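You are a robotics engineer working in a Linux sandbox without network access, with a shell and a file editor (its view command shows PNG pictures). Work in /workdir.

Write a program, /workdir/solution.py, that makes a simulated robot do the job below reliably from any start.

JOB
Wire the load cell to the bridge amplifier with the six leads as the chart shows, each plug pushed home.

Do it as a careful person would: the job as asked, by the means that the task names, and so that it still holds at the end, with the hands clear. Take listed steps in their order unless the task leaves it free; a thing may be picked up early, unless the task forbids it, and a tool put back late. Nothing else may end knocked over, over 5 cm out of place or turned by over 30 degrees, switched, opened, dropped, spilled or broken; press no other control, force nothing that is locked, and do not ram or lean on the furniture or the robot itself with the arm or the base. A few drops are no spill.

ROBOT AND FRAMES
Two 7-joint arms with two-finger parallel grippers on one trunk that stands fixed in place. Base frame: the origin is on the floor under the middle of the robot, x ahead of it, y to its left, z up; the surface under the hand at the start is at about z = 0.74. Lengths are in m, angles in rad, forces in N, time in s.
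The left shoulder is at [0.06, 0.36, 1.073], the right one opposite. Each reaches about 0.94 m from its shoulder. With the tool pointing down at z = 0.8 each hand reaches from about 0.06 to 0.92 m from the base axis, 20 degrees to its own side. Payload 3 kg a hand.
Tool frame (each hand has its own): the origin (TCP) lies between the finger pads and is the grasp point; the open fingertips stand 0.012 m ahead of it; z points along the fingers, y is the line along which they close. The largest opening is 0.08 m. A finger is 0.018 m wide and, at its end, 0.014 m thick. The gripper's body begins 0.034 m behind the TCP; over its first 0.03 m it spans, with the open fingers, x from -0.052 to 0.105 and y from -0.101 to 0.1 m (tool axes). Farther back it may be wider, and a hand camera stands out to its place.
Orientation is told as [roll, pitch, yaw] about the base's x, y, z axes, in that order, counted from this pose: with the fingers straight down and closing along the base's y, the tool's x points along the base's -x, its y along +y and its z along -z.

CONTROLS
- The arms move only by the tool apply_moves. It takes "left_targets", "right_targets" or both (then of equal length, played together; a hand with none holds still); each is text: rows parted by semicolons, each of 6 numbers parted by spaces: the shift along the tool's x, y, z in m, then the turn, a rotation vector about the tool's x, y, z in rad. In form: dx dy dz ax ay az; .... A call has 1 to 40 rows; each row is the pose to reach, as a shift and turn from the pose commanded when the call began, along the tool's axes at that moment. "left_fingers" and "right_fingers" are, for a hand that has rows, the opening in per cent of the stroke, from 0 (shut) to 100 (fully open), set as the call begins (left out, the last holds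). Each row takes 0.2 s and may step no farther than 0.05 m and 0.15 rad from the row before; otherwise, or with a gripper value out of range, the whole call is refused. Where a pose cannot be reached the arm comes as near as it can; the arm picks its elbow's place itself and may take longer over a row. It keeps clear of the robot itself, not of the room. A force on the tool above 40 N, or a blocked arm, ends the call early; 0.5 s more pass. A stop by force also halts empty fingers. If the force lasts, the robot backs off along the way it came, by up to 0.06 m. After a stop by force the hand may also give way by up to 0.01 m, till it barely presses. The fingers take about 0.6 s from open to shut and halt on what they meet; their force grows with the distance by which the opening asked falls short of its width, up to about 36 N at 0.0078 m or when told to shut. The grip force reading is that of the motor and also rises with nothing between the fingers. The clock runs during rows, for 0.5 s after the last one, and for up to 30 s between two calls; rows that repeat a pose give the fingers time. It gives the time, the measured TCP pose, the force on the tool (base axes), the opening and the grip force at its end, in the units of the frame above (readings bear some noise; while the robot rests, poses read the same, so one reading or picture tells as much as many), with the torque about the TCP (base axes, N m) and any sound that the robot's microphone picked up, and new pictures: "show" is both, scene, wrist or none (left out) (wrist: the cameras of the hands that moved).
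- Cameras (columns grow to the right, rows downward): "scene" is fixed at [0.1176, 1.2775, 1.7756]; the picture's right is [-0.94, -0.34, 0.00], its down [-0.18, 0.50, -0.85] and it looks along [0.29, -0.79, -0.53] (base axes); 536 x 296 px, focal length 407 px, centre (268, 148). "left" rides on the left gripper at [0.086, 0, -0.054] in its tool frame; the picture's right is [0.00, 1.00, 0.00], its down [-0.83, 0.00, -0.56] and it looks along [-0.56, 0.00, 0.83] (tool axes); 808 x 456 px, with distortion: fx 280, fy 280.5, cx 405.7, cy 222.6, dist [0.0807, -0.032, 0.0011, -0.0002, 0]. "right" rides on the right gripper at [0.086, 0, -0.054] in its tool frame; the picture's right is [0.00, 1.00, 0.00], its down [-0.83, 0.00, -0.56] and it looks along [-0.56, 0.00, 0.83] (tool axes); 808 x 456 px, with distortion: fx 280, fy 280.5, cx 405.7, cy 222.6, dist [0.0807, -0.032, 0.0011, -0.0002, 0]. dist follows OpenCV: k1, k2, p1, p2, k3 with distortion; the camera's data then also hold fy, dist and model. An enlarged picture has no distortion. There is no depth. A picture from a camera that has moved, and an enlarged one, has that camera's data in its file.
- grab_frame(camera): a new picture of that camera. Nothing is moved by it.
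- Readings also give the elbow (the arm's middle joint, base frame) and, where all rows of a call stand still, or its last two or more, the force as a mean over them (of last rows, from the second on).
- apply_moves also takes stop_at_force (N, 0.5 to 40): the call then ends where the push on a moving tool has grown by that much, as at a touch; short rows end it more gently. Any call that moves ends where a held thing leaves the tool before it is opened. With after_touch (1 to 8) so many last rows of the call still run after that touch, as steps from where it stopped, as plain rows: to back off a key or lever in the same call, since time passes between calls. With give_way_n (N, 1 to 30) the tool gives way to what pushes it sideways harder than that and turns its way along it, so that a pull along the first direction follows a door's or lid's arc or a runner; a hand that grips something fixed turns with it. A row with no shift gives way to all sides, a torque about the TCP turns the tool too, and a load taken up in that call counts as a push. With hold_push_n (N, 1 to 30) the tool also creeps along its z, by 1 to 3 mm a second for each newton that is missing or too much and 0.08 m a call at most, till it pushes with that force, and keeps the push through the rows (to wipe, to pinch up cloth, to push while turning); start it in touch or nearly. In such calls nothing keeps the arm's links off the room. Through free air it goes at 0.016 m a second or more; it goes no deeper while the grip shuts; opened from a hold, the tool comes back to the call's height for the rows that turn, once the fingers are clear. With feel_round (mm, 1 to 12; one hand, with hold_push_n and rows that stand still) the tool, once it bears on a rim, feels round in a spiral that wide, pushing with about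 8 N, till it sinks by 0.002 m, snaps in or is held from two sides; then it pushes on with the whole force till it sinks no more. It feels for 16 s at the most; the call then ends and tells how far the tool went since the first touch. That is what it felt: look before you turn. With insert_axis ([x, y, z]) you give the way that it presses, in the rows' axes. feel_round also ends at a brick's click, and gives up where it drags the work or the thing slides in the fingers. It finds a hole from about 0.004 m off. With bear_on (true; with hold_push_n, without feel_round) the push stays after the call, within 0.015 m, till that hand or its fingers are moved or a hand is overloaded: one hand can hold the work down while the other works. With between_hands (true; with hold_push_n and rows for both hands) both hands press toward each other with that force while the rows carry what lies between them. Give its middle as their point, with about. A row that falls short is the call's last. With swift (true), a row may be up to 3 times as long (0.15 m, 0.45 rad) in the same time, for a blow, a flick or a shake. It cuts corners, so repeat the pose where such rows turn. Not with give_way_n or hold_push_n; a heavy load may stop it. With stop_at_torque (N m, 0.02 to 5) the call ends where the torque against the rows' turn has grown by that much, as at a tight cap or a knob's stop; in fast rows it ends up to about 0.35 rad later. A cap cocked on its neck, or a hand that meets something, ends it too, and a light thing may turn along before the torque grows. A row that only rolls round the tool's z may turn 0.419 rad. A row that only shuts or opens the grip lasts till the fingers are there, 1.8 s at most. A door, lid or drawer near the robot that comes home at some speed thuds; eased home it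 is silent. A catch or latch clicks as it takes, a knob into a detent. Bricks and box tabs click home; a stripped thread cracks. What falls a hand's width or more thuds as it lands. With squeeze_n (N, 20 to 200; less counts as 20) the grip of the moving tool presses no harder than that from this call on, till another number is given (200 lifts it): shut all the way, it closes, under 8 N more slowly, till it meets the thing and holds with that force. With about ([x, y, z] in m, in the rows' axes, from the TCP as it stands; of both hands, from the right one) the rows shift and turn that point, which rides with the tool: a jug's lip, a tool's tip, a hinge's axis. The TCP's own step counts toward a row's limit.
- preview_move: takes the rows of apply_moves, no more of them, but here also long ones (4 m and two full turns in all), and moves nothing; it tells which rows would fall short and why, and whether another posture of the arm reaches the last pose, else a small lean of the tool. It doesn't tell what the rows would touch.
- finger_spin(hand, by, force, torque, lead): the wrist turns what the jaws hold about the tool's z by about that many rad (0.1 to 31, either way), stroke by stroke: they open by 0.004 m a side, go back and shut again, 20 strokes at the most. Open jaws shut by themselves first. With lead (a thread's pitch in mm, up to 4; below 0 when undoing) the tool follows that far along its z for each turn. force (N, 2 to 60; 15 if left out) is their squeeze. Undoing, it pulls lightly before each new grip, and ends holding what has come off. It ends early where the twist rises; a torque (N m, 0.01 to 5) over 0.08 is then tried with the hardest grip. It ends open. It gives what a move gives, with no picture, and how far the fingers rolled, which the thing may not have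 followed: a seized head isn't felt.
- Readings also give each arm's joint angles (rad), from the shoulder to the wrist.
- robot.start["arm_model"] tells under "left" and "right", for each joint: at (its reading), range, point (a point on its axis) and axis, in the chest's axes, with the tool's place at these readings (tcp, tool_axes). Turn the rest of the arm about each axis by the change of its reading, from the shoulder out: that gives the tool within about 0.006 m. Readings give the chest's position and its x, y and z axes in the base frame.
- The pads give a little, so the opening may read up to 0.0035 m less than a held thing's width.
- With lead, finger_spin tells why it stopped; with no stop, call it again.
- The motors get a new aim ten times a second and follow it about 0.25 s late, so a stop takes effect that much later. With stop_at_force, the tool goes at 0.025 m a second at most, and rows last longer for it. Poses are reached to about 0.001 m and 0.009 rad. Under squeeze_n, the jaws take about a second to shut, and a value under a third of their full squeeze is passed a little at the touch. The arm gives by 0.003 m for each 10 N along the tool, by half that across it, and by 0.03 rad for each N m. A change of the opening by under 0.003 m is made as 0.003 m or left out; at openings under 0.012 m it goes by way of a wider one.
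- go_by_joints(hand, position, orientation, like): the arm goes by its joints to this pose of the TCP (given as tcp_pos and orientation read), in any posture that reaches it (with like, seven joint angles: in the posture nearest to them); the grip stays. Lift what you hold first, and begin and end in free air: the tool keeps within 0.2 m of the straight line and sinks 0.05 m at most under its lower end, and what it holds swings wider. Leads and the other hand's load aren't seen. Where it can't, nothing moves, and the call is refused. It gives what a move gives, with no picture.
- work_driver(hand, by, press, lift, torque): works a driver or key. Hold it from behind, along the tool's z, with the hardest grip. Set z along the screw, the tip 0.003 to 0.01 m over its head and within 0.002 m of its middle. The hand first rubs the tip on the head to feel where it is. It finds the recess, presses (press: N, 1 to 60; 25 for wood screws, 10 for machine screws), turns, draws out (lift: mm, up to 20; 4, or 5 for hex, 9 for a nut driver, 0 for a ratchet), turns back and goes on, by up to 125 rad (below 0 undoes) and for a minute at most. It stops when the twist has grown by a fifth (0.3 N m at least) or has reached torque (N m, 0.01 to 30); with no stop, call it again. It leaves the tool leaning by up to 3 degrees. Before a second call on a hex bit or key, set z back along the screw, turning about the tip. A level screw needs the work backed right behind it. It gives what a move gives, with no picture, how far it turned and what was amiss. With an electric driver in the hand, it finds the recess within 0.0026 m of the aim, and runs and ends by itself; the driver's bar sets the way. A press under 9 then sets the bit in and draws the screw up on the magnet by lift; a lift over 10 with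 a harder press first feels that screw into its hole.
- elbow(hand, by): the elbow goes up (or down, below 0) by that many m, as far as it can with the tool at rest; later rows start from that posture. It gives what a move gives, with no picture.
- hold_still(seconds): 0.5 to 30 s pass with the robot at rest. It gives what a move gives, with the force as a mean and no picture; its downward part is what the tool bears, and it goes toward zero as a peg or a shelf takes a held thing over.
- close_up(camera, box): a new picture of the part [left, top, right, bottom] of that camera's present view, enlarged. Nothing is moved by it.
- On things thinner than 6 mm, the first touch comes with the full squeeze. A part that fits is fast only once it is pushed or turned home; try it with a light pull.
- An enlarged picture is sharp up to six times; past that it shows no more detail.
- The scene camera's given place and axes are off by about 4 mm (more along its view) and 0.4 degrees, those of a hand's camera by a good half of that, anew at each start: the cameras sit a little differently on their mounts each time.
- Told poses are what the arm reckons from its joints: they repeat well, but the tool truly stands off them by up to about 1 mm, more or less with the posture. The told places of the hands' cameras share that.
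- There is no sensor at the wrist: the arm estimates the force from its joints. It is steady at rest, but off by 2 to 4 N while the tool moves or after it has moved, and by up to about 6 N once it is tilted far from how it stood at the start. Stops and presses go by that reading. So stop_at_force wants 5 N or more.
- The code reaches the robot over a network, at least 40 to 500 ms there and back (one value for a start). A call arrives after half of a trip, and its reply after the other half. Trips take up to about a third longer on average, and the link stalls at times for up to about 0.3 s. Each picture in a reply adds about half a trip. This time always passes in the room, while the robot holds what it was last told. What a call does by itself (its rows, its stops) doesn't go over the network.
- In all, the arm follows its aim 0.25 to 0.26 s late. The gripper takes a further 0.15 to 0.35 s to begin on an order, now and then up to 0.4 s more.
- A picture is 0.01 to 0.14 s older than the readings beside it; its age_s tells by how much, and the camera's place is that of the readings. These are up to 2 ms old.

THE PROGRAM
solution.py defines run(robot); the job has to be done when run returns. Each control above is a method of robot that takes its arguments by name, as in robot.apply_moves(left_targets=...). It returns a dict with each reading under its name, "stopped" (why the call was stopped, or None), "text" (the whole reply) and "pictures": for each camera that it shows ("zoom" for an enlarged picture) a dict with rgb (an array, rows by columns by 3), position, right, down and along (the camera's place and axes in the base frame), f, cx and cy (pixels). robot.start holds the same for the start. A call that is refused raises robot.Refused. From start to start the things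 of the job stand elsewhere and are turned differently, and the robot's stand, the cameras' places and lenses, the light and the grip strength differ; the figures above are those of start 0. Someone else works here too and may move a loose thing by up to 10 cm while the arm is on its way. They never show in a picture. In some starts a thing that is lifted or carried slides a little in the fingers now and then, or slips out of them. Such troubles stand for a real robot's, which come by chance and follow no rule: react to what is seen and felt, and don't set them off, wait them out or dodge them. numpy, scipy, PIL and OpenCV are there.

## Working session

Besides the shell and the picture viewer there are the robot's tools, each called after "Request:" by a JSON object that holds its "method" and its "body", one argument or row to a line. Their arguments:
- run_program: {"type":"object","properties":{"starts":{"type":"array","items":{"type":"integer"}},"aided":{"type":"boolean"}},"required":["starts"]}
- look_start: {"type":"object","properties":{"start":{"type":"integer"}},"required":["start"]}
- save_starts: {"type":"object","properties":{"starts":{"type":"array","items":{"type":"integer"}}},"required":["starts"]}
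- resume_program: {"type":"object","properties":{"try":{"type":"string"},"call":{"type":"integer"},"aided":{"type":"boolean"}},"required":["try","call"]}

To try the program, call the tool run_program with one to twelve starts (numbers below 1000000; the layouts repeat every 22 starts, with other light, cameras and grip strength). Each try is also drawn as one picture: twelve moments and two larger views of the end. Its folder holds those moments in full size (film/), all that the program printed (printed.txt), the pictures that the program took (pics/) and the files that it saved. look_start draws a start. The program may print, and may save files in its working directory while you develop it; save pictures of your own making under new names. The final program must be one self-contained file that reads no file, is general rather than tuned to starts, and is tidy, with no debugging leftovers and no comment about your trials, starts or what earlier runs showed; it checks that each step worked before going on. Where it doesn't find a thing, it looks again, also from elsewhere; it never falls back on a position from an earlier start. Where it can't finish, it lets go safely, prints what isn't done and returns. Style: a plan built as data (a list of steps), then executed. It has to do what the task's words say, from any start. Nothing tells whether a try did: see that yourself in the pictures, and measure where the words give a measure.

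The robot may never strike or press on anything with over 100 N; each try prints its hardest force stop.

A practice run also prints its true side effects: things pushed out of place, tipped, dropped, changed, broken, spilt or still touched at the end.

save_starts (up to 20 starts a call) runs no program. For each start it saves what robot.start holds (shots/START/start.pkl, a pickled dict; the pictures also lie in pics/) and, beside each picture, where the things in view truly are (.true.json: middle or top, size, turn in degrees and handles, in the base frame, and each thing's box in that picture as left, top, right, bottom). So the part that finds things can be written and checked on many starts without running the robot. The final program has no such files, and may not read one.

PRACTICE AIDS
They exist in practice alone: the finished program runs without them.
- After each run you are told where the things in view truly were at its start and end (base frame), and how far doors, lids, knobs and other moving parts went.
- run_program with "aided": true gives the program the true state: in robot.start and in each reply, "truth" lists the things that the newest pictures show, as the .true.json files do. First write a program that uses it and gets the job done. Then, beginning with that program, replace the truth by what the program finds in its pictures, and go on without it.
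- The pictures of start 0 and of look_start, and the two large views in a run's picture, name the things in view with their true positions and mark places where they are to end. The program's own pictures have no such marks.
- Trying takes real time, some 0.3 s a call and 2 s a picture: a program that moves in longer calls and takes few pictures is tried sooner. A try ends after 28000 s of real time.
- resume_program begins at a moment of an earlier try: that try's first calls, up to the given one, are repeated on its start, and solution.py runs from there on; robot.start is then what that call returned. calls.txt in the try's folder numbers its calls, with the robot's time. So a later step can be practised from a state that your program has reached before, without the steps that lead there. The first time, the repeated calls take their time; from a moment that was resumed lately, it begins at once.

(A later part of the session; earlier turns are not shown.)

```bash
cd /workdir && cat src/20_picture.py src/30_box.py src/40_leads.py; cat sheet.py mont.py dev.py
```

```text
# ---------------------------------------------------------------- pictures

class Picture:
    """A camera picture with the geometry that ties it to the base frame."""

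    def __init__(self, data, error=np.zeros(6), tool=np.eye(3)):
        """`error` is the camera's shift and turn on its mount, along the axes `tool`."""
        self.rgb = np.asarray(data["rgb"], np.float32)
        self.axes = Rotation.from_rotvec(tool @ error[3:]).apply([data["right"], data["down"], data["along"]])
        self.position = np.asarray(data["position"], float) + tool @ error[:3]
        self.hidden = np.zeros(self.rgb.shape[:2], np.uint8)
        self.f = np.array([data["f"], data.get("fy") or data["f"]], float)
        self.centre = np.array([data["cx"], data["cy"]], float)
        self.dist = np.zeros(5) if data.get("dist") is None else np.asarray(data["dist"], float)
        self.size = np.array(self.rgb.shape[1::-1])

    def pixels(self, points):
        """Pixel of each point; points that the lens cannot see fall far outside the picture."""
        local = (np.asarray(points, float) - self.position) @ self.axes.T
        depth = np.maximum(local[..., 2], 1e-4)
        x, y = local[..., 0] / depth, local[..., 1] / depth
        r2 = x * x + y * y
        if self.dist.any():
            k1, k2, p1, p2, k3 = self.dist
            gain = 1 + r2 * (k1 + r2 * (k2 + r2 * k3))
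            x, y = (x * gain + 2 * p1 * x * y + p2 * (r2 + 2 * x * x),
                    y * gain + p1 * (r2 + 2 * y * y) + 2 * p2 * x * y)
        return np.where((r2 < 3.0)[..., None], np.stack([x, y], -1) * self.f + self.centre, -1e4)

    def rays(self, pixels):
        matrix = np.array([[self.f[0], 0, self.centre[0]], [0, self.f[1], self.centre[1]], [0, 0, 1]])
        flat = cv2.undistortPointsIter(np.asarray(pixels, float).reshape(-1, 1, 2), matrix, self.dist,
                                       None, None, (3, 30, 1e-9)).reshape(-1, 2)
        return np.c_[flat, np.ones(len(flat))] @ self.axes

    def slide(self, points, origin, normal):
        """The points moved along their lines of sight into a plane."""
        sight = np.asarray(points, float) - self.position
        return self.position + sight * ((origin - self.position) @ normal / (sight @ normal))[..., None]

    def shows(self, points, margin=1):
        pixels = self.pixels(points)
        return ((pixels >= margin) & (pixels <= self.size - 1 - margin)).all(-1)

    def sample(self, points, layer=None):
        """Colours (or values of `layer`) at a two-dimensional array of points; 0 outside the picture."""
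        return cv2.remap(self.rgb if layer is None else layer, self.pixels(points).astype(np.float32),
                         None, cv2.INTER_LINEAR)

    def hide(self, corners):
        """Mark what lies behind the convex body with these corners as not seen."""
        blend = np.linspace(0, 1, 9)[:, None, None, None]
        pixels = self.pixels(corners[:, None] * blend + corners[None, :] * (1 - blend)).reshape(-1, 2)
        pixels = pixels[pixels[:, 0] > -9e3]
        if len(pixels) > 2:
            cv2.fillConvexPoly(self.hidden, cv2.convexHull(pixels.round().astype(np.int32)), 1)


def corners(low, high):
    return np.array([[x, y, z] for x in (low[0], high[0]) for y in (low[1], high[1]) for z in (low[2], high[2])])


def tool_pose(data):
    """Place and axes of the tool whose camera took this (not enlarged) picture."""
    axes = np.array([data["right"], data["down"], data["along"]]).T @ CAMERA_AXES
    return np.asarray(data["position"]) - axes @ CAMERA_MOUNT, axes


def mount_error(data, opening):
    """How a hand camera sits on its mount, from where it sees the edges of the finger pads."""
    picture, (place, axes) = Picture(data), tool_pose(data)
    shade = np.log(cv2.GaussianBlur(picture.rgb.mean(-1), (0, 0), 0.7) + 10)
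    offsets = np.arange(-21, 21.1, 0.25)
    shifts = np.stack(np.meshgrid(offsets, offsets), -1).reshape(-1, 1, 2)
    run = np.linspace(0.001, 0.013, 20)[:, None]
    marks, seen = [], []
    for side in (1, -1):
        corner = np.array([0.009, side * (opening / 2 + 0.0093), -0.0056])
        edges = np.r_[corner + run * [0, 0, 1], corner - [0, side * 0.001, 0] - run * [1, 0, 0]]
        finger, pad = (cv2.remap(shade, (picture.pixels(place + (edges + [0, side * d, 0]) @ axes.T) + shifts)
                                 .astype(np.float32), None, cv2.INTER_LINEAR) for d in (0.0007, -0.0007))
        score = np.sqrt((finger - pad).reshape(len(shifts), 2, -1).mean(-1).clip(0).prod(-1))
        marks.append(place + axes @ corner)
        seen.append(picture.pixels(marks[-1]) + np.average(shifts[:, 0], 0, (score - 0.85 * score.max()).clip(1e-12)))

    def residuals(error):
        return np.r_[(Picture(data, error, axes).pixels(marks) - seen).ravel() / 0.25, error[:3] / 0.002, error[3:] / 0.004]

    return least_squares(residuals, np.zeros(6), x_scale=0.001).x


def peaks(score, least, spacing):
    """Row and column of the local maxima over `least`, the highest first."""
    top = cv2.dilate(score, np.ones((spacing, spacing), np.uint8))
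    found = np.argwhere((score >= top) & (score > least))
    return found[np.argsort(-score[found[:, 0], found[:, 1]])]


# ---------------------------------------------------------------- the two instruments

SOCKET_OFFSETS = (2.5 - np.arange(6)) * SOCKET_PITCH


@dataclass
class Box:
    """An instrument, placed by the middle of its socket row; `yaw` is the heading into its panel."""
    name: str
    middle: np.ndarray
    yaw: float
    slope: float = 0.0

    @property
    def inward(self):
        return heading(self.yaw)

    @property
    def leftward(self):
        return heading(self.yaw + np.pi / 2)

    def at(self, inward, leftward, height):
        """A point given from the foot of the panel's middle."""
        foot = np.array([self.middle[0], self.middle[1], BENCH])
        return foot + inward * self.inward + leftward * self.leftward + height * UP

    def world(self, points):
        return self.at(0, 0, 0) + np.asarray(points) @ np.array([self.inward, self.leftward, UP])

    def local(self, points):
        return (np.asarray(points) - self.at(0, 0, 0)) @ np.array([self.inward, self.leftward, UP]).T

    def sockets(self):
        return self.middle + SOCKET_OFFSETS[:, None] * (self.leftward + self.slope * UP)

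    def blocks(self):
        """Low and high corners, in the box's frame, of the blocks that it is made of."""
        case = ([0, -BOX_WIDTH / 2, 0], [BOX_DEPTH, BOX_WIDTH / 2, BOX_HEIGHT[self.name]])
        if self.name == "cell":
            return np.array([case, ([0.037, -0.06, 0], [0.063, 0.09, 0.12]), ([0.02, -0.075, 0], [0.08, -0.013, 0.122])])
        return np.array([case, ([-0.013, -0.104, 0.074], [0, -0.082, 0.098])])

    def distance(self, points):
        local = self.local(points)
        return np.min([np.linalg.norm(np.maximum(low - local, local - high).clip(0), axis=-1) for low, high in self.blocks()], 0)


def socket_template(name, step):
    offsets = np.arange(-0.012, 0.01201, step)
    radius = np.hypot(*np.meshgrid(offsets, offsets))
    disc, panel = (1.0, 0.25) if name == "cell" else (0.5, 1.0)
    shade = np.select([radius < 0.0023, radius < SOCKET_RADIUS - 0.0008, radius < SOCKET_RADIUS], [0.2, disc, 0.15], panel)
    return cv2.GaussianBlur(shade.astype(np.float32), (0, 0), 1.0)


def find_box(picture, name):
    """Search a picture for a whole row of six sockets of this instrument."""
    step, level = 0.001, np.array([0, 0, BENCH + SOCKET_HEIGHT])
    template = socket_template(name, step)
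    ys, zs = np.arange(-0.6, 0.6, step), level[2] + np.arange(-0.024, 0.0241, step)
    spots = []
    for x in np.arange(0.60, 0.98, 0.015):
        grid = np.stack(np.broadcast_arrays(x, ys[None, :], zs[:, None]), -1)
        strip = picture.sample(grid)
        score = cv2.matchTemplate(strip[..., :2].mean(-1), template, cv2.TM_CCOEFF_NORMED)
        for row, column in peaks(score, 0.55, 15):
            patch = strip[row:row + len(template), column:column + len(template)]
            panel = np.median(patch[:, [0, -1]].reshape(-1, 3), axis=0)
            if patch.sum(-1).min() > 0 and (panel[2] > 1.4 * panel[0]) == (name == "cell"):
                spot = grid[row + len(template) // 2, column + len(template) // 2]
                spots.append([*picture.slide(spot, level, UP), score[row, column]])
    if len(spots) < 6:
        return None
    spots = np.array(spots)
    apart = np.linalg.norm(spots[:, None, :3] - spots[None, :, :3], axis=-1)
    spots = spots[~((apart < 0.012) & (spots[None, :, 3] > spots[:, None, 3])).any(1)]
    best, best_score = None, 3.0
    for first in spots[:, :3]:
        for last in spots[:, :3]:
            span = first - last
            if abs(np.linalg.norm(span) / (5 * SOCKET_PITCH) - 1) > 0.09 or span[1] < 1.5 * abs(span[0]):
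                continue
            miss = np.linalg.norm(np.linspace(first, last, 6)[:, None] - spots[None, :, :3], axis=-1)
            score = np.where(miss < 0.004, spots[:, 3], 0).max(1).sum()
            if score > best_score:
                scale = 5 * SOCKET_PITCH / np.linalg.norm(span)
                middle = picture.position + ((first + last) / 2 - picture.position) * scale
                best, best_score = Box(name, middle, np.arctan2(-span[0], span[1])), score
    return best


def find_ring(picture, box, guess, reach):
    """Middle of the socket ring near `guess` on the panel, or None; a plug may hide a part of it."""
    step = 0.00025
    offsets = np.arange(-reach - 0.012, reach + 0.012, step)
    grid = guess + offsets[None, :, None] * box.leftward + offsets[:, None, None] * UP
    if not picture.shows(guess + 0.011 * np.array([box.leftward, -box.leftward, UP, -UP])).all():
        return None
    colour = np.log(cv2.GaussianBlur(picture.sample(grid), (0, 0), 1.2) + 8)
    panel = colour[..., 2] - colour[..., 0] if box.name == "cell" else colour.mean(-1)
    slope = np.stack(np.gradient(panel)[::-1], -1)
    slope /= np.linalg.norm(slope, axis=-1, keepdims=True) + 0.02
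    span = np.arange(-44, 45) * step
    outward = np.stack(np.meshgrid(span, span), -1)
    radius = np.linalg.norm(outward, axis=-1, keepdims=True) + 1e-9
    weight = np.exp(-0.5 * ((radius - SOCKET_RADIUS) / 0.0003) ** 2)
    score = cv2.matchTemplate(slope.astype(np.float32), (outward / radius * weight / weight.sum()).astype(np.float32),
                              cv2.TM_CCORR)
    if score.max() < 0.3:
        return None
    row, column = ndimage.center_of_mass(np.maximum(score - 0.85 * score.max(), 0))
    return guess + (offsets[44] + column * step) * box.leftward + (offsets[44] + row * step) * UP


def fit_box(box, pictures, reach=0.006):
    """The box's place fitted to the socket rings that the pictures show near it, or None."""
    seen = [(picture, index, ring) for picture in pictures for index, socket in enumerate(box.sockets())
            for ring in [find_ring(picture, box, socket, reach)] if ring is not None]
    if len({index for _, index, _ in seen}) < 3:
        return None

    def misses(x):
        sockets = Box(box.name, x[:3], x[3], x[4]).sockets()
        return np.array([np.cross(unit(ring - picture.position), sockets[index] - picture.position)
                         for picture, index, ring in seen])

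    def residuals(x):
        return np.r_[misses(x).ravel() / 0.0002, (x[2] - BENCH - SOCKET_HEIGHT) / 0.003, x[4] / 0.004]

    x = least_squares(residuals, np.r_[box.middle, box.yaw, box.slope], loss="soft_l1", x_scale=0.001).x
    if np.median(np.linalg.norm(misses(x), axis=1)) > 0.001:
        return None
    return Box(box.name, x[:3], x[3], x[4])


# ---------------------------------------------------------------- leads on the bench

# Brightness, red over green and blue over green of each lead, as logarithms of its ratio to the mat.
TINTS = {"red": (-0.45, 1.1, 0.0), "blue": (-0.5, -0.3, 0.58), "green": (-0.45, -0.6, -0.43),
         "white": (0.45, 0.13, 0.06), "yellow": (-0.2, 0.3, -1.05), "black": (-1.0, 0.11, 0.05)}


@dataclass
class Plug:
    """A plug lying on the bench: the middle of its body and the heading of its pin."""
    colour: str
    centre: np.ndarray
    yaw: float
    score: float

    def at(self, ahead):
        return self.centre + ahead * heading(self.yaw)


def distinct(plugs):
    """The plugs from the plainest on, without those that were found twice."""
    kept = []
    for plug in sorted(plugs, key=lambda plug: -plug.score):
        if all(min(np.linalg.norm(plug.centre - other.at(d)) for d in (-0.02, -0.01, 0, 0.01)) > 0.009 for other in kept):
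            kept.append(plug)
    return kept


def colour_shares(rgb, mat):
    """For each lead, how much of its colour (0 to 1) the pixels have."""
    ratio = np.log(rgb + 4) - np.log(mat + 4)
    weight = np.array([0.5, 1.0, 1.0], np.float32)
    tint = np.stack([ratio.mean(-1), ratio[..., 0] - ratio[..., 1], ratio[..., 2] - ratio[..., 1]], -1) * weight
    known = np.array(list(TINTS.values()), np.float32) * weight
    length = np.linalg.norm(known, axis=1)
    along = tint @ (known.T / length)
    across = np.sqrt(((tint ** 2).sum(-1, keepdims=True) - along ** 2).clip(0))
    share = np.where((along == along.max(-1, keepdims=True)) & (across < 0.7 * along + 0.05), along / length, 0)
    shares = dict(zip(TINTS, np.moveaxis(share, -1, 0)))
    shares["black"] = (shares["black"] - 0.25) / 0.65
    return {colour: np.ascontiguousarray(share.clip(0, 1), np.float32) for colour, share in shares.items()}


class Plan:
    """A picture redrawn as a plan of a part of the bench, split into the colours of the leads."""

    def __init__(self, picture, centre, reach, step):
        self.eye, self.step = picture.position, step
        self.origin = np.asarray(centre[:2]) - reach
        counts = np.round(np.broadcast_to(2 * np.asarray(reach) / step, 2)).astype(int)
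        x, y = (self.origin[i] + step * np.arange(counts[i]) for i in (0, 1))
        self.grid = np.stack(np.broadcast_arrays(x[:, None], y[None, :], BENCH + PLUG_RADIUS), -1)
        self.rgb = picture.sample(self.grid)
        self.seen = picture.sample(self.grid, (1 - picture.hidden).astype(np.float32)) > 0.99
        self.slant = np.linalg.norm(self.grid[..., :2] - self.eye[:2], axis=-1) / (self.eye[2] - BENCH)
        self.seen &= self.slant < 1.6
        mat, bulky = self.background()
        self.seen &= ~bulky
        self.shares = {colour: share * self.seen for colour, share in colour_shares(self.rgb, mat).items()}

    def background(self):
        """The colour that the bare mat has all over the plan, and where things bulkier than a lead cover it."""
        stride = max(1, round(0.003 / self.step))
        size = self.rgb.shape[1::-1]
        coarse = cv2.resize(self.rgb, None, fx=1 / stride, fy=1 / stride, interpolation=cv2.INTER_AREA)
        seen = cv2.resize(self.seen.astype(np.float32), coarse.shape[1::-1], interpolation=cv2.INTER_AREA) > 0.99
        ratio = np.log(coarse + 4) - np.log(np.median(coarse[seen], axis=0) + 4 if seen.any() else 1)
        bare = seen & (np.ptp(ratio, axis=-1) < 0.09) & (abs(ratio.mean(-1)) < 0.7)
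        nearest = ndimage.distance_transform_edt(~bare, return_distances=False, return_indices=True)
        smooth = cv2.medianBlur(coarse[tuple(nearest)].astype(np.uint8), 15).astype(np.float32)
        bulky = cv2.morphologyEx((~bare).astype(np.uint8), cv2.MORPH_OPEN, cv2.getStructuringElement(cv2.MORPH_ELLIPSE, (13, 13)))
        return cv2.resize(smooth, size), cv2.resize(bulky, size) > 0

    def sample(self, layer, points):
        cells = (np.asarray(points)[..., :2] - self.origin) / self.step
        return ndimage.map_coordinates(layer, np.moveaxis(cells, -1, 0), order=1, output=np.float32)

    def outline_score(self, colour, poses):
        """How well the outline of a plug's body fits the colour at each pose (x, y, yaw)."""
        poses = np.atleast_2d(poses)
        ahead = np.stack([np.cos(poses[:, 2]), np.sin(poses[:, 2])], -1)[:, None]
        aside = ahead[..., ::-1] * [-1, 1]
        lean = (poses[:, None, :2] - self.eye[:2]) / (self.eye[2] - BENCH - PLUG_RADIUS)
        lean_ahead, lean_aside = ((lean * axis).sum(-1, keepdims=True) for axis in (ahead, aside))
        stretch = np.hypot(1, lean_aside)
        flank = PLUG_RADIUS * (stretch * aside + lean_ahead * lean_aside / stretch * ahead)
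        run = np.linspace(-0.4, 0.4, 9)[:, None] * BODY * ahead
        arc = np.linspace(-0.8, 0.8, 4)[:, None]
        cap = BODY / 2 * ahead + PLUG_RADIUS * (np.sin(arc) * aside + np.cos(arc) * np.sign(lean_ahead) * lean)
        edge = np.concatenate([run + flank, run - flank, cap, -cap[:, [0, 3, 0, 3]]], 1) + poses[:, None, :2]
        out = np.concatenate([np.repeat(way, n, 1) for way, n in ((aside, 9), (-aside, 9), (ahead, 4), (-ahead, 4))], 1)
        gaps = np.array([0.6, 1.3])[:, None, None, None] * (0.001 + self.step)
        contrast = self.sample(self.shares[colour], edge - gaps * out) - self.sample(self.shares[colour], edge + gaps * out)
        contrast = contrast.mean(0)
        sides = np.stack([contrast[:, :9].mean(1), contrast[:, 9:18].mean(1)])
        return 0.35 * sides.min(0) + 0.35 * sides.mean(0) + 0.3 * contrast[:, 18:].mean(1)

    def best_outline(self, colour, poses):
        nudges = np.stack(np.meshgrid(*[[-1, 0, 1]] * 3), -1).reshape(-1, 3) * [0.001, 0.001, 0.06]
        for scale in (1, 1, 0.5, 0.5, 0.25, 0.25, 0.12):
            scores = self.outline_score(colour, poses)
            x, y, yaw = poses[scores.argmax()]
            poses = np.array([x, y, yaw]) + scale * nudges
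        return Plug(colour, np.array([x, y, BENCH + PLUG_RADIUS]) + 0.0005 * heading(yaw), wrap(yaw), scores.max())

    def tail(self, colour, centre, yaw):
        """How plainly a sleeve and a cord leave the body towards `yaw`."""
        run = np.linspace(0.004, 0.034, 16)[:, None, None]
        bend = np.linspace(-12, 12, 25)[:, None] * run ** 2
        points = centre + (BODY / 2 + run) * heading(yaw) + bend * heading(yaw + np.pi / 2)
        return self.sample(self.shares[colour], points).mean(0).max()

    def plugs(self, colour):
        """The plugs of this colour that the plan shows, the plainest first."""
        size = round(0.010 / self.step) | 1
        around = np.stack(np.meshgrid(np.linspace(-0.009, 0.009, 7), [-0.002, 0, 0.002],
                                      np.arange(0, 2 * np.pi, rad(10))), -1).reshape(-1, 3)
        ahead, aside, yaw = around.T
        around = np.stack([ahead * np.cos(yaw) - aside * np.sin(yaw), ahead * np.sin(yaw) + aside * np.cos(yaw), yaw], -1)
        found = []
        for row, column in peaks(cv2.blur(self.shares[colour], (size, size)), 0.4, 2 * size + 1)[:40]:
            plug = self.best_outline(colour, around + self.grid[row, column] * [1, 1, 0])
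            before, behind = (self.tail(colour, plug.centre, plug.yaw + turn) for turn in (0, np.pi))
            if before > behind:
                plug = self.best_outline(colour, np.array([[*plug.at(d)[:2], plug.yaw + np.pi] for d in np.linspace(-0.005, 0.005, 11)]))
            if plug.score > 0.25 and max(before, behind) > 0.15:
                found.append(plug)
        return distinct(found)


class Survey:
    """What several plans of the whole bench show together."""

    def __init__(self, plans):
        self.plans, self.grid, self.step, self.sample = plans, plans[0].grid, plans[0].step, plans[0].sample
        best = np.argmin([np.where(plan.seen, plan.slant, np.inf) for plan in plans], 0)
        self.seen = np.any([plan.seen for plan in plans], 0)
        self.shares = {colour: np.choose(best, [plan.shares[colour] for plan in plans]) for colour in COLOURS}

    def plugs(self, colour):
        return distinct([plug for plan in self.plans for plug in plan.plugs(colour)])

    def clutter(self, but=None):
        return np.max([share for colour, share in self.shares.items() if colour != but], 0)

    def cord(self, colour):
        """Points along a lead's cord, and the cord's heading at each."""
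        share = cv2.GaussianBlur(self.shares[colour], (0, 0), 0.002 / self.step)
        dx, dy = np.gradient(share)
        (dxx, dxy), dyy = np.gradient(dx), np.gradient(dy, axis=1)
        cells = np.argwhere((share > 0.15) & (share > 0.93 * cv2.dilate(share, np.ones((3, 3), np.uint8))))
        _, picked = np.unique(cells // round(0.007 / self.step), axis=0, return_index=True)
        cells = tuple(cells[picked].T)
        return self.grid[cells], 0.5 * np.arctan2(2 * dxy[cells], dxx[cells] - dyy[cells])


def along_cord(start, points):
    """The way from `start` to each point by short hops between points."""
    chain = np.r_[[start], points]
    hops = np.linalg.norm(chain[:, None] - chain[None], axis=-1)
    return shortest_path(np.where(hops < 0.022, hops, 0), indices=0)[1:]


from dev import *
# usage: sheet.py run [first last] : plan views of the surveys of a try
run=sys.argv[1];lo,hi=(int(sys.argv[2]),int(sys.argv[3])) if len(sys.argv)>2 else (0,9999)
res=float(sys.argv[4]) if len(sys.argv)>4 else 0.0024
fs=[f for f in sorted(glob.glob(f'runs/{run}/p*plans_*.pk')) if lo<=int(f.split('/')[-1][1:5])<=hi]
X,Y=np.meshgrid(np.arange(0.90,0.32,-res),np.arange(0.52,-0.52,-res),indexing='ij');G=np.stack([X,Y,X*0+0.745],-1)
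ims=[]
for a,b in zip(fs,fs[1:]):
    if not (a.endswith('l.pk') and b.endswith('r.pk')): continue
    m=np.where((Y>0)[...,None],Q(a).sample(G),Q(b).sample(G)).astype('u1').copy()
    cv2.putText(m,b.split('/')[-1][1:5],(5,20),0,0.6,(255,0,255),2);ims.append(m)
show(ims[:20],min(len(ims),int(1750/ims[0].shape[1])))
import sys,pickle,cv2,numpy as np,os
# usage: mont.py out cols scale files...   (pictures of the hand cameras are turned upright)
out,cols,scale=sys.argv[1],int(sys.argv[2]),float(sys.argv[3])
ims=[]
for f in sys.argv[4:]:
    im=pickle.load(open(f,'rb'))['rgb'][:,:,::-1] if f.endswith('pkl') else cv2.imdecode(pickle.load(open(f,'rb'))['rgb'],1)[:,:,::-1] if f.endswith('pk') else cv2.imread(f)
    if 'scene' not in f and 'film' not in f and 'view/' not in f: im=im[::-1,::-1]
    k=min(808/im.shape[1],456/im.shape[0])*scale
    im=cv2.resize(im,None,fx=k,fy=k,interpolation=cv2.INTER_AREA if k<1 else cv2.INTER_CUBIC)
    c=np.zeros((int(456*scale)+1,int(808*scale)+1,3),'u1');c[:im.shape[0],:im.shape[1]]=im
    cv2.putText(c,os.path.basename(f)[:-4],(5,18),0,0.55,(255,0,255),2);ims.append(c)
while len(ims)%cols: ims.append(ims[0]*0)
cv2.imwrite('/workdir/view/'+out+'.png',np.vstack([np.hstack(ims[i:i+cols]) for i in range(0,len(ims),cols)]))
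import glob,pickle,json,time,sys
exec(compile(''.join(open(f).read() for f in sorted(glob.glob('/workdir/src/*.py'))),'/workdir/build.py','exec'))
open('/workdir/build.py','w').write(''.join(open(f).read() for f in sorted(glob.glob('/workdir/src/*.py'))))
np.set_printoptions(precision=4,suppress=True,linewidth=200)
def L(f): return pickle.load(open(f,'rb'))
def P(f,cal=False):
    d=L(f)
    if 'error' in d: return Picture(d,d['error'],d['tool'])
    return Picture(d,mount_error(d,0.08),tool_pose(d)[1]) if cal else Picture(d)
def show(ims,cols,name='a'):
    ims=[np.clip(i,0,255).astype('u1') for i in ims]
    while len(ims)%cols: ims.append(ims[0]*0)
    cv2.imwrite(f'/workdir/view/{name}.png',np.vstack([np.hstack(ims[i:i+cols]) for i in range(0,len(ims),cols)])[:,:,::-1])
def Q(f):
    d=L(f);p=Picture.__new__(Picture);p.__dict__.update(d);p.rgb=cv2.imdecode(d['rgb'],1).astype('f4');p.hidden=cv2.imdecode(d['hidden'],0)
    p.boxes={k:Box(**v) for k,v in d['boxes'].items()};p.file=f;return p
def log(*a): print(*a)
Plug.__repr__=lambda p:f"<{p.colour} {p.centre[0]:.3f},{p.centre[1]:.3f} {np.degrees(p.yaw):.0f}d s{p.score:.2f}>"
```

Request:
{"method": "run_program", "body": {
  "starts": [0,11,3,7,5,13],
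  "aided": true
}}

```text
start 0: the program ran to its end; ended at 75 s after 40 calls; force stops 0; side effects: none; picture: runs/026_start0/film.png
truly, at the start (base frame, m): red lead middle [0.766, 0.161, 0.742]; red plug middle [0.667, 0.263, 0.746], turned 41.0 degrees; red plug middle [0.705, 0.289, 0.746], turned -150.0 degrees; blue lead middle [0.507, -0.464, 0.742]; blue plug middle [0.511, -0.322, 0.746], turned 7.0 degrees; blue plug middle [0.557, -0.331, 0.746], turned 165.0 degrees; green lead middle [0.547, -0.172, 0.743]; green plug middle [0.506, -0.036, 0.746], turned 9.0 degrees; green plug middle [0.551, -0.032, 0.746], turned 8.0 degrees; white lead middle [0.683, -0.475, 0.742]; white plug middle [0.645, -0.338, 0.746], turned -178.0 degrees; white plug middle [0.691, -0.333, 0.746], turned -180.0 degrees; yellow lead middle [0.593, 0.114, 0.742]; yellow plug middle [0.553, 0.25, 0.746], turned 169.0 degrees; yellow plug middle [0.598, 0.256, 0.746], turned 15.0 degrees; black lead middle [0.607, -0.149, 0.742]
truly, at the end (base frame, m): red lead middle [0.575, 0.093, 0.743]; red plug middle [0.361, 0.043, 0.746], turned -105.0 degrees; red plug middle [0.701, 0.275, 0.746], turned 120.0 degrees; blue lead middle [0.507, -0.464, 0.742]; blue plug middle [0.511, -0.322, 0.746], turned 7.0 degrees; blue plug middle [0.557, -0.331, 0.746], turned 165.0 degrees; green lead middle [0.547, -0.172, 0.743]; green plug middle [0.506, -0.036, 0.746], turned 9.0 degrees; green plug middle [0.551, -0.032, 0.746], turned 8.0 degrees; white lead middle [0.683, -0.475, 0.742]; white plug middle [0.645, -0.338, 0.746], turned -178.0 degrees; white plug middle [0.691, -0.333, 0.746], turned -180.0 degrees; yellow lead middle [0.592,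 0.114, 0.742]; yellow plug middle [0.553, 0.25, 0.746], turned 159.0 degrees; yellow plug middle [0.598, 0.256, 0.746], turned 12.0 degrees; black lead middle [0.607, -0.149, 0.742]

start 11: the program ran to its end; ended at 89 s after 40 calls; force stops 0; side effects: none; picture: runs/026_start11/film.png
truly, at the start (base frame, m): red lead middle [0.803, 0.136, 0.742]; red plug middle [0.781, 0.276, 0.746], turned 152.0 degrees; red plug middle [0.828, 0.276, 0.746], turned 177.0 degrees; blue lead middle [0.608, -0.385, 0.742]; blue plug middle [0.56, -0.251, 0.746], turned 46.0 degrees; blue plug middle [0.605, -0.243, 0.746], turned -172.0 degrees; green lead middle [0.615, -0.146, 0.742]; green plug middle [0.674, -0.017, 0.746], turned 142.0 degrees; green plug middle [0.713, -0.043, 0.746], turned 139.0 degrees; white lead middle [0.737, -0.466, 0.742]; white plug middle [0.681, -0.335, 0.746], turned -170.0 degrees; white plug middle [0.726, -0.324, 0.746], turned -172.0 degrees; yellow lead middle [0.734, 0.235, 0.742]; yellow plug middle [0.696, 0.363, 0.746], turned -166.0 degrees; yellow plug middle [0.739, 0.38, 0.746], turned 25.0 degrees; black lead middle [0.581, -0.227, 0.744]
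truly, at the end (base frame, m): red lead middle [0.559, 0.289, 0.744]; red plug middle [0.757, 0.29, 0.746], turned 119.0 degrees; red plug middle [0.401, 0.457, 0.746], turned 41.0 degrees; blue lead middle [0.608, -0.385, 0.742]; blue plug middle [0.56, -0.251, 0.746], turned 46.0 degrees; blue plug middle [0.605, -0.243, 0.746], turned -172.0 degrees; green lead middle [0.615, -0.146, 0.742]; green plug middle [0.674, -0.017, 0.746], turned 142.0 degrees; green plug middle [0.713, -0.043, 0.746], turned 139.0 degrees; white lead middle [0.737, -0.466, 0.742]; white plug middle [0.681, -0.335, 0.746], turned -170.0 degrees; white plug middle [0.726, -0.324, 0.746], turned -172.0 degrees; yellow lead middle [0.708, 0.237, 0.742]; yellow plug middle [0.696, 0.363, 0.746], turned -161.0 degrees; yellow plug middle [0.738, 0.38, 0.746], turned 15.0 degrees; black lead middle [0.581, -0.227, 0.744]

start 3: the program ran to its end; ended at 149 s after 68 calls; force stops 0; side effects: none; picture: runs/026_start3/film.png
truly, at the start (base frame, m): red lead middle [0.819, 0.136, 0.742]; red plug middle [0.748, 0.258, 0.746], turned 23.0 degrees; red plug middle [0.791, 0.275, 0.746], turned -163.0 degrees; blue lead middle [0.57, -0.404, 0.742]; blue plug middle [0.504, -0.279, 0.746], turned 162.0 degrees; blue plug middle [0.547, -0.264, 0.746], turned 9.0 degrees; green lead middle [0.697, -0.157, 0.742]; green plug middle [0.639, -0.027, 0.746], turned -168.0 degrees; green plug middle [0.684, -0.015, 0.746], turned -166.0 degrees; white lead middle [0.696, -0.382, 0.742]; white plug middle [0.609, -0.27, 0.746], turned -155.0 degrees; white plug middle [0.649, -0.248, 0.746], turned -157.0 degrees; yellow lead middle [0.636, 0.208, 0.742]; yellow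 plug middle [0.567, 0.324, 0.746], turned -153.0 degrees; yellow plug middle [0.605, 0.349, 0.746], turned 38.0 degrees; black lead middle [0.533, -0.183, 0.742]
truly, at the end (base frame, m): red lead middle [0.585, 0.316, 0.743]; red plug middle [0.418, 0.459, 0.746], turned 31.0 degrees; red plug middle [0.803, 0.345, 0.746], turned -64.0 degrees; blue lead middle [0.57, -0.404, 0.742]; blue plug middle [0.504, -0.279, 0.746], turned 162.0 degrees; blue plug middle [0.547, -0.264, 0.746], turned 10.0 degrees; green lead middle [0.5, 0.075, 0.742]; green plug middle [0.372, 0.26, 0.746], turned -160.0 degrees; green plug middle [0.717, 0.023, 0.746], turned -82.0 degrees; white lead middle [0.696, -0.382, 0.742]; white plug middle [0.609, -0.27, 0.746], turned -155.0 degrees; white plug middle [0.649, -0.248, 0.746], turned -157.0 degrees; yellow lead middle [0.628, 0.206, 0.742]; yellow plug middle [0.567, 0.324, 0.746], turned -152.0 degrees; yellow plug middle [0.605, 0.349, 0.746], turned 36.0 degrees; black lead middle [0.527, -0.183, 0.742]

start 7: the program crashed; ended at 67 s after 29 calls; force stops 0; side effects: none; picture: runs/026_start7/film.png
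truly, at the start (base frame, m): red lead middle [0.752, 0.291, 0.742]; red plug middle [0.648, 0.389, 0.746], turned 40.0 degrees; red plug middle [0.685, 0.417, 0.746], turned -147.0 degrees; blue lead middle [0.602, -0.328, 0.743]; blue plug middle [0.504, -0.224, 0.746], turned 35.0 degrees; blue plug middle [0.543, -0.202, 0.746], turned 32.0 degrees; green lead middle [0.627, -0.12, 0.742]; green plug middle [0.605, 0.02, 0.746], turned 174.0 degrees; green plug middle [0.651, 0.02, 0.746], turned 172.0 degrees; white lead middle [0.684, -0.398, 0.743]; white plug middle [0.644, -0.262, 0.746], turned -173.0 degrees; white plug middle [0.69, -0.257, 0.746], turned -176.0 degrees; yellow lead middle [0.544, 0.189, 0.742]; yellow plug middle [0.461, 0.307, 0.746], turned -167.0 degrees; yellow plug middle [0.505, 0.322, 0.746], turned 22.0 degrees; black lead middle [0.446, -0.024, 0.742]
truly, at the end (base frame, m): red lead middle [0.581, 0.209, 0.743]; red plug middle [0.381, 0.129, 0.746], turned -80.0 degrees; red plug middle [0.681, 0.403, 0.746], turned 156.0 degrees; blue lead middle [0.602, -0.328, 0.743]; blue plug middle [0.504, -0.224, 0.746], turned 35.0 degrees; blue plug middle [0.543, -0.202, 0.746], turned 32.0 degrees; green lead middle [0.627, -0.12, 0.742]; green plug middle [0.605, 0.02, 0.746], turned 174.0 degrees; green plug middle [0.651, 0.02, 0.746], turned 172.0 degrees; white lead middle [0.684, -0.398, 0.743]; white plug middle [0.644, -0.262, 0.746], turned -173.0 degrees; white plug middle [0.69, -0.257, 0.746], turned -176.0 degrees; yellow lead middle [0.544, 0.189, 0.742]; yellow plug middle [0.461, 0.307, 0.746], turned -168.0 degrees; yellow plug middle [0.505, 0.322, 0.746], turned 22.0 degrees; black lead middle [0.446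, -0.024, 0.742]
Traceback (most recent call last):
  File "solution.py", line 1148, in run
    try: _run(_Proxy(robot))
         ~~~~^^^^^^^^^^^^^^^
  File "solution.py", line 1112, in run
    job=Job(robot);job.find_instruments();job.free_leads()
                                          ~~~~~~~~~~~~~~^^
  File "solution.py", line 1007, in free_leads
    self.find_instruments()
    ~~~~~~~~~~~~~~~~~~~~~^^
  File "solution.py", line 877, in find_instruments
    self.stand(place, TILT)
    ~~~~~~~~~~^^^^^^^^^^^^^
  File "solution.py", line 861, in stand
    self.travel({hand: camera_pose(np.multiply(place, [1, SIDE[hand], 1]), 0, tilt) for hand in HANDS}, opening=STROKE)
    ~~~~~~~~~~~^^^^^^^^^^^^^^^^^^^^^^^^^^^^^^^^^^^^^^^^^^^^^^^^^^^^^^^^^^^^^^^^^^^^^^^^^^^^^^^^^^^^^^^^^^^^^^^^^^^^^^^^
  File "solution.py", line 854, in travel
    raise Setback("a move was stopped: " + self.hands.reply["stopped"])
<run_path>.Setback: a move was stopped: stopped in row 2 (left hand): the arm was blocked (arm near the robot's body); the commanded pose is now the measured one

start 5: the program crashed; ended at 25 s after 18 calls; force stops 0; side effects: lc bin is still touched; picture: runs/026_start5/film.png
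truly, at the start (base frame, m): red lead middle [0.825, 0.226, 0.775]; red plug middle [0.797, 0.349, 0.746], turned 7.0 degrees; red plug middle [0.844, 0.355, 0.746], turned -175.0 degrees; blue lead middle [0.697, -0.447, 0.744]; blue plug middle [0.601, -0.34, 0.746], turned 15.0 degrees; blue plug middle [0.64, -0.318, 0.746], turned 22.0 degrees; green lead middle [0.773, -0.098, 0.742]; green plug middle [0.696, 0.021, 0.746], turned -159.0 degrees; green plug middle [0.738, 0.039, 0.746], turned -161.0 degrees; white lead middle [0.67, -0.39, 0.743]; white plug middle [0.675, -0.245, 0.746], turned 161.0 degrees; white plug middle [0.721, -0.262, 0.746], turned 7.0 degrees; yellow lead middle [0.647, 0.161, 0.742]; yellow plug middle [0.578, 0.285, 0.746], turned -172.0 degrees; yellow plug middle [0.621, 0.3, 0.746], turned 26.0 degrees; black lead middle [0.623, -0.139, 0.742]
truly, at the end (base frame, m): red lead middle [0.825, 0.226, 0.775]; red plug middle [0.797, 0.349, 0.746], turned 7.0 degrees; red plug middle [0.844, 0.355, 0.746], turned -175.0 degrees; blue lead middle [0.697, -0.447, 0.744]; blue plug middle [0.601, -0.34, 0.746], turned 15.0 degrees; blue plug middle [0.64, -0.318, 0.746], turned 22.0 degrees; green lead middle [0.773, -0.098, 0.742]; green plug middle [0.696, 0.021, 0.746], turned -159.0 degrees; green plug middle [0.738, 0.039, 0.746], turned -161.0 degrees; white lead middle [0.67, -0.39, 0.743]; white plug middle [0.675, -0.245, 0.746], turned 161.0 degrees; white plug middle [0.721, -0.262, 0.746], turned 7.0 degrees; yellow lead middle [0.647, 0.161, 0.742]; yellow plug middle [0.578, 0.285, 0.746], turned -172.0 degrees; yellow plug middle [0.621, 0.3, 0.746], turned 26.0 degrees; black lead middle [0.623, -0.139,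 0.742]
Traceback (most recent call last):
  File "solution.py", line 1148, in run
    try: _run(_Proxy(robot))
         ~~~~^^^^^^^^^^^^^^^
  File "solution.py", line 1112, in run
    job=Job(robot);job.find_instruments();job.free_leads()
                                          ~~~~~~~~~~~~~~^^
  File "solution.py", line 1005, in free_leads
    self.draw_out(planner, *pinned[0])
    ~~~~~~~~~~~~~^^^^^^^^^^^^^^^^^^^^^
  File "solution.py", line 981, in draw_out
    self.take(grip)
    ~~~~~~~~~^^^^^^
  File "solution.py", line 938, in take
    raise Setback(f"the fingers did not close on the {grip.plug.colour} lead alone")
<run_path>.Setback: the fingers did not close on the red lead alone

start 13: the program ran to its end; ended at 13 s after 12 calls; force stops 0; side effects: none; picture: runs/026_start13/film.png
truly, at the start (base frame, m): red lead middle [0.804, 0.208, 0.742]; red plug middle [0.716, 0.32, 0.746], turned 38.0 degrees; red plug middle [0.757, 0.342, 0.746], turned 31.0 degrees; blue lead middle [0.693, -0.47, 0.742]; blue plug middle [0.611, -0.355, 0.746], turned 43.0 degrees; blue plug middle [0.652, -0.335, 0.746], turned -158.0 degrees; green lead middle [0.657, -0.124, 0.742]; green plug middle [0.683, 0.016, 0.746], turned 156.0 degrees; green plug middle [0.726, 0.0, 0.746], turned 154.0 degrees; white lead middle [0.663, -0.392, 0.745]; white plug middle [0.658, -0.253, 0.746], turned 127.0 degrees; white plug middle [0.704, -0.258, 0.746], turned 171.0 degrees; yellow lead middle [0.674, 0.174, 0.742]; yellow plug middle [0.612, 0.302, 0.746], turned -176.0 degrees; yellow plug middle [0.656, 0.315, 0.746], turned 22.0 degrees; black lead middle [0.41, -0.163, 0.742]
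truly, at the end (base frame, m): red lead middle [0.804, 0.208, 0.742]; red plug middle [0.716, 0.32, 0.746], turned 38.0 degrees; red plug middle [0.757, 0.342, 0.746], turned 31.0 degrees; blue lead middle [0.693, -0.47, 0.742]; blue plug middle [0.611, -0.355, 0.746], turned 43.0 degrees; blue plug middle [0.652, -0.335, 0.746], turned -158.0 degrees; green lead middle [0.657, -0.124, 0.742]; green plug middle [0.683, 0.016, 0.746], turned 156.0 degrees; green plug middle [0.726, 0.0, 0.746], turned 154.0 degrees; white lead middle [0.663, -0.392, 0.745]; white plug middle [0.658, -0.253, 0.746], turned 127.0 degrees; white plug middle [0.704, -0.258, 0.746], turned 171.0 degrees; yellow lead middle [0.674, 0.174, 0.742]; yellow plug middle [0.612, 0.302, 0.746], turned -176.0 degrees; yellow plug middle [0.656, 0.315, 0.746], turned 22.0 degrees; black lead middle [0.41, -0.163, 0.742]
```

```bash
cd /workdir && for s in 0 11 3 7 5 13; do echo "== $s"; cut -c1-260 runs/026_start$s/log.txt; done
```

```text
== 0
[12 10s] draw out [<red 0.708,0.285 124d s0.75>, <red 0.670,0.259 125d s0.75>] <left 0.670,0.259 -55d/25 cost 1.00 tail 0.00 back> [ 0.3684  0.0382  0.7759 -0.9627  0.4363  0.    ] [0.0586 0.0483 0.006 ] [0.060626606347719214, 0.007485945672546679]
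[22 34s] leaning [-13.7   0.3  -6.9] [-0.0058  0.0036 -0.0041  0.0016 -0.0074  0.0036] <<run_path>.Picture object at 0x7f2a3083c9e0>
[23 49s] drawn True [ 0.0002 -0.0005  0.0014 -0.0032  0.0017 -0.0018] [ 1.7 -0.9 -1.1] [-12.8   0.3  -6.9]
[31 66s] moved [(array([ 0.0082,  0.0087, -0.0002]), -4.542923213349886), (array([ 0.0001, -0.    , -0.0004]), -0.044336915541496005)]
[40 74s] real 120.3829 cpu 5.4955
== 11
[12 12s] draw out [<red 0.778,0.272 87d s0.70>, <red 0.825,0.271 89d s0.65>] <left 0.825,0.271 -91d/0 cost 1.77 tail 0.00 back> [ 0.4038  0.4629  0.7732 -1.5858  0.      0.    ] [-0.0027  0.0231  0.006 ] [0.016819454124057276, -0.03420927686533071]
[22 39s] leaning [-9.5 -0.9 -3.6] [-0.0025 -0.     -0.0035 -0.0042 -0.0034 -0.0028] <<run_path>.Picture object at 0x7f6a809d74a0>
[23 59s] drawn True [-0.0004 -0.0007  0.0002  0.0018  0.      0.005 ] [ 0.2 -2.2 -0.7] [-9.5 -2.1 -2.7]
[31 78s] moved [(array([-0.0007,  0.0004, -0.0016]), 0.11424336984628487), (array([-0.0001, -0.0002,  0.0003]), -0.026992224993409593)]
[40 88s] real 127.7263 cpu 5.7738
== 3
[12 11s] draw out [<red 0.749,0.252 110d s0.73>, <red 0.793,0.269 109d s0.73>] <left 0.749,0.252 -70d/25 cost 1.00 tail 0.00 back> [ 0.4183  0.4597  0.7759 -1.2217  0.4363  0.    ] [0.1011 0.0197 0.006 ] [0.019262324347182336, 0.07466637747803673]
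[22 36s] leaning [ 8.7  3.5 -0.2] [ 0.0031  0.0005 -0.0005  0.001   0.0073  0.0062] <<run_path>.Picture object at 0x7fe60d5374a0>
[23 53s] drawn True [-0.     -0.0011 -0.0004 -0.0014 -0.0013  0.0018] [0.5 0.  1.6] [9.6 3.  0.1]
[31 70s] moved [(array([ 0.0008, -0.    , -0.0009]), 0.0683123813752107), (array([-0.0002, -0.0001, -0.    ]), 0.051815589455008006)]
[40 80s] draw out [<green 0.641,-0.032 107d s0.80>, <green 0.686,-0.020 108d s0.79>] <left 0.641,-0.032 -73d/25 cost 1.00 tail 0.00 back> [ 0.3735  0.2614  0.7759 -1.2817  0.4363  0.    ] [-0.0163  0.0234  0.006 ] [0.21064251802887346]
[50 106s] leaning [-8.6 -2.1  2.1] [-0.0031  0.001   0.0006  0.0049 -0.0054  0.0064] <<run_path>.Picture object at 0x7fe60cf719a0>
[51 122s] drawn True [-0.0017 -0.0017  0.0006  0.0057  0.0017  0.    ] [0.8 0.5 2.1] [-9.2 -1.8  2.1]
[59 139s] moved [(array([-0.0002,  0.0001,  0.0002]), 0.006188019447879452), (array([-0.0007, -0.0007, -0.0022]), 0.024153477313283662)]
[68 148s] real 211.8856 cpu 8.151
== 7
[12 12s] draw out [<red 0.650,0.386 128d s0.83>, <red 0.686,0.414 129d s0.80>] <left 0.650,0.386 -52d/25 cost 1.00 tail 0.00 back> [ 0.3743  0.133   0.7759 -0.9027  0.4363  0.    ] [0.0324 0.1392 0.006 ] [0.025844476779854464, -0.023092323618081778]
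[22 37s] leaning [-14.2  -3.7  -3.1] [-0.003   0.0002 -0.0031 -0.0064 -0.0074  0.0028] <<run_path>.Picture object at 0x7f3da6590dd0>
[23 54s] drawn True [ 0.0017 -0.0014  0.0008  0.0029 -0.0013  0.0027] [ 1.5  0.8 -0.1] [-14.1  -3.9  -2.9]
[29 67s]    ! stopped in row 2 (left hand): the arm was blocked (arm near the robot's body); the commanded pose is now the measured one []
[29 67s] real 100.2123 cpu 3.3603
== 5
[12 12s] draw out [<red 0.796,0.347 94d s0.73>, <red 0.842,0.352 93d s0.69>] <left 0.796,0.347 -86d/0 cost 1.35 tail 0.00 back> [ 0.4367  0.4604  0.7732 -1.5013  0.      0.    ] [0.0329 0.1012 0.006 ] [0.016825360156723312, -0.03507009243176196]
[16 22s]    ! stopped in row 3 (left hand): the force on the tool changed by as much as was asked; the commanded pose now lies on the row's line, as far along as the tool got []
[18 25s] real 24.4804 cpu 3.1289
== 13
[12 12s] real 16.1498 cpu 3.0255
```

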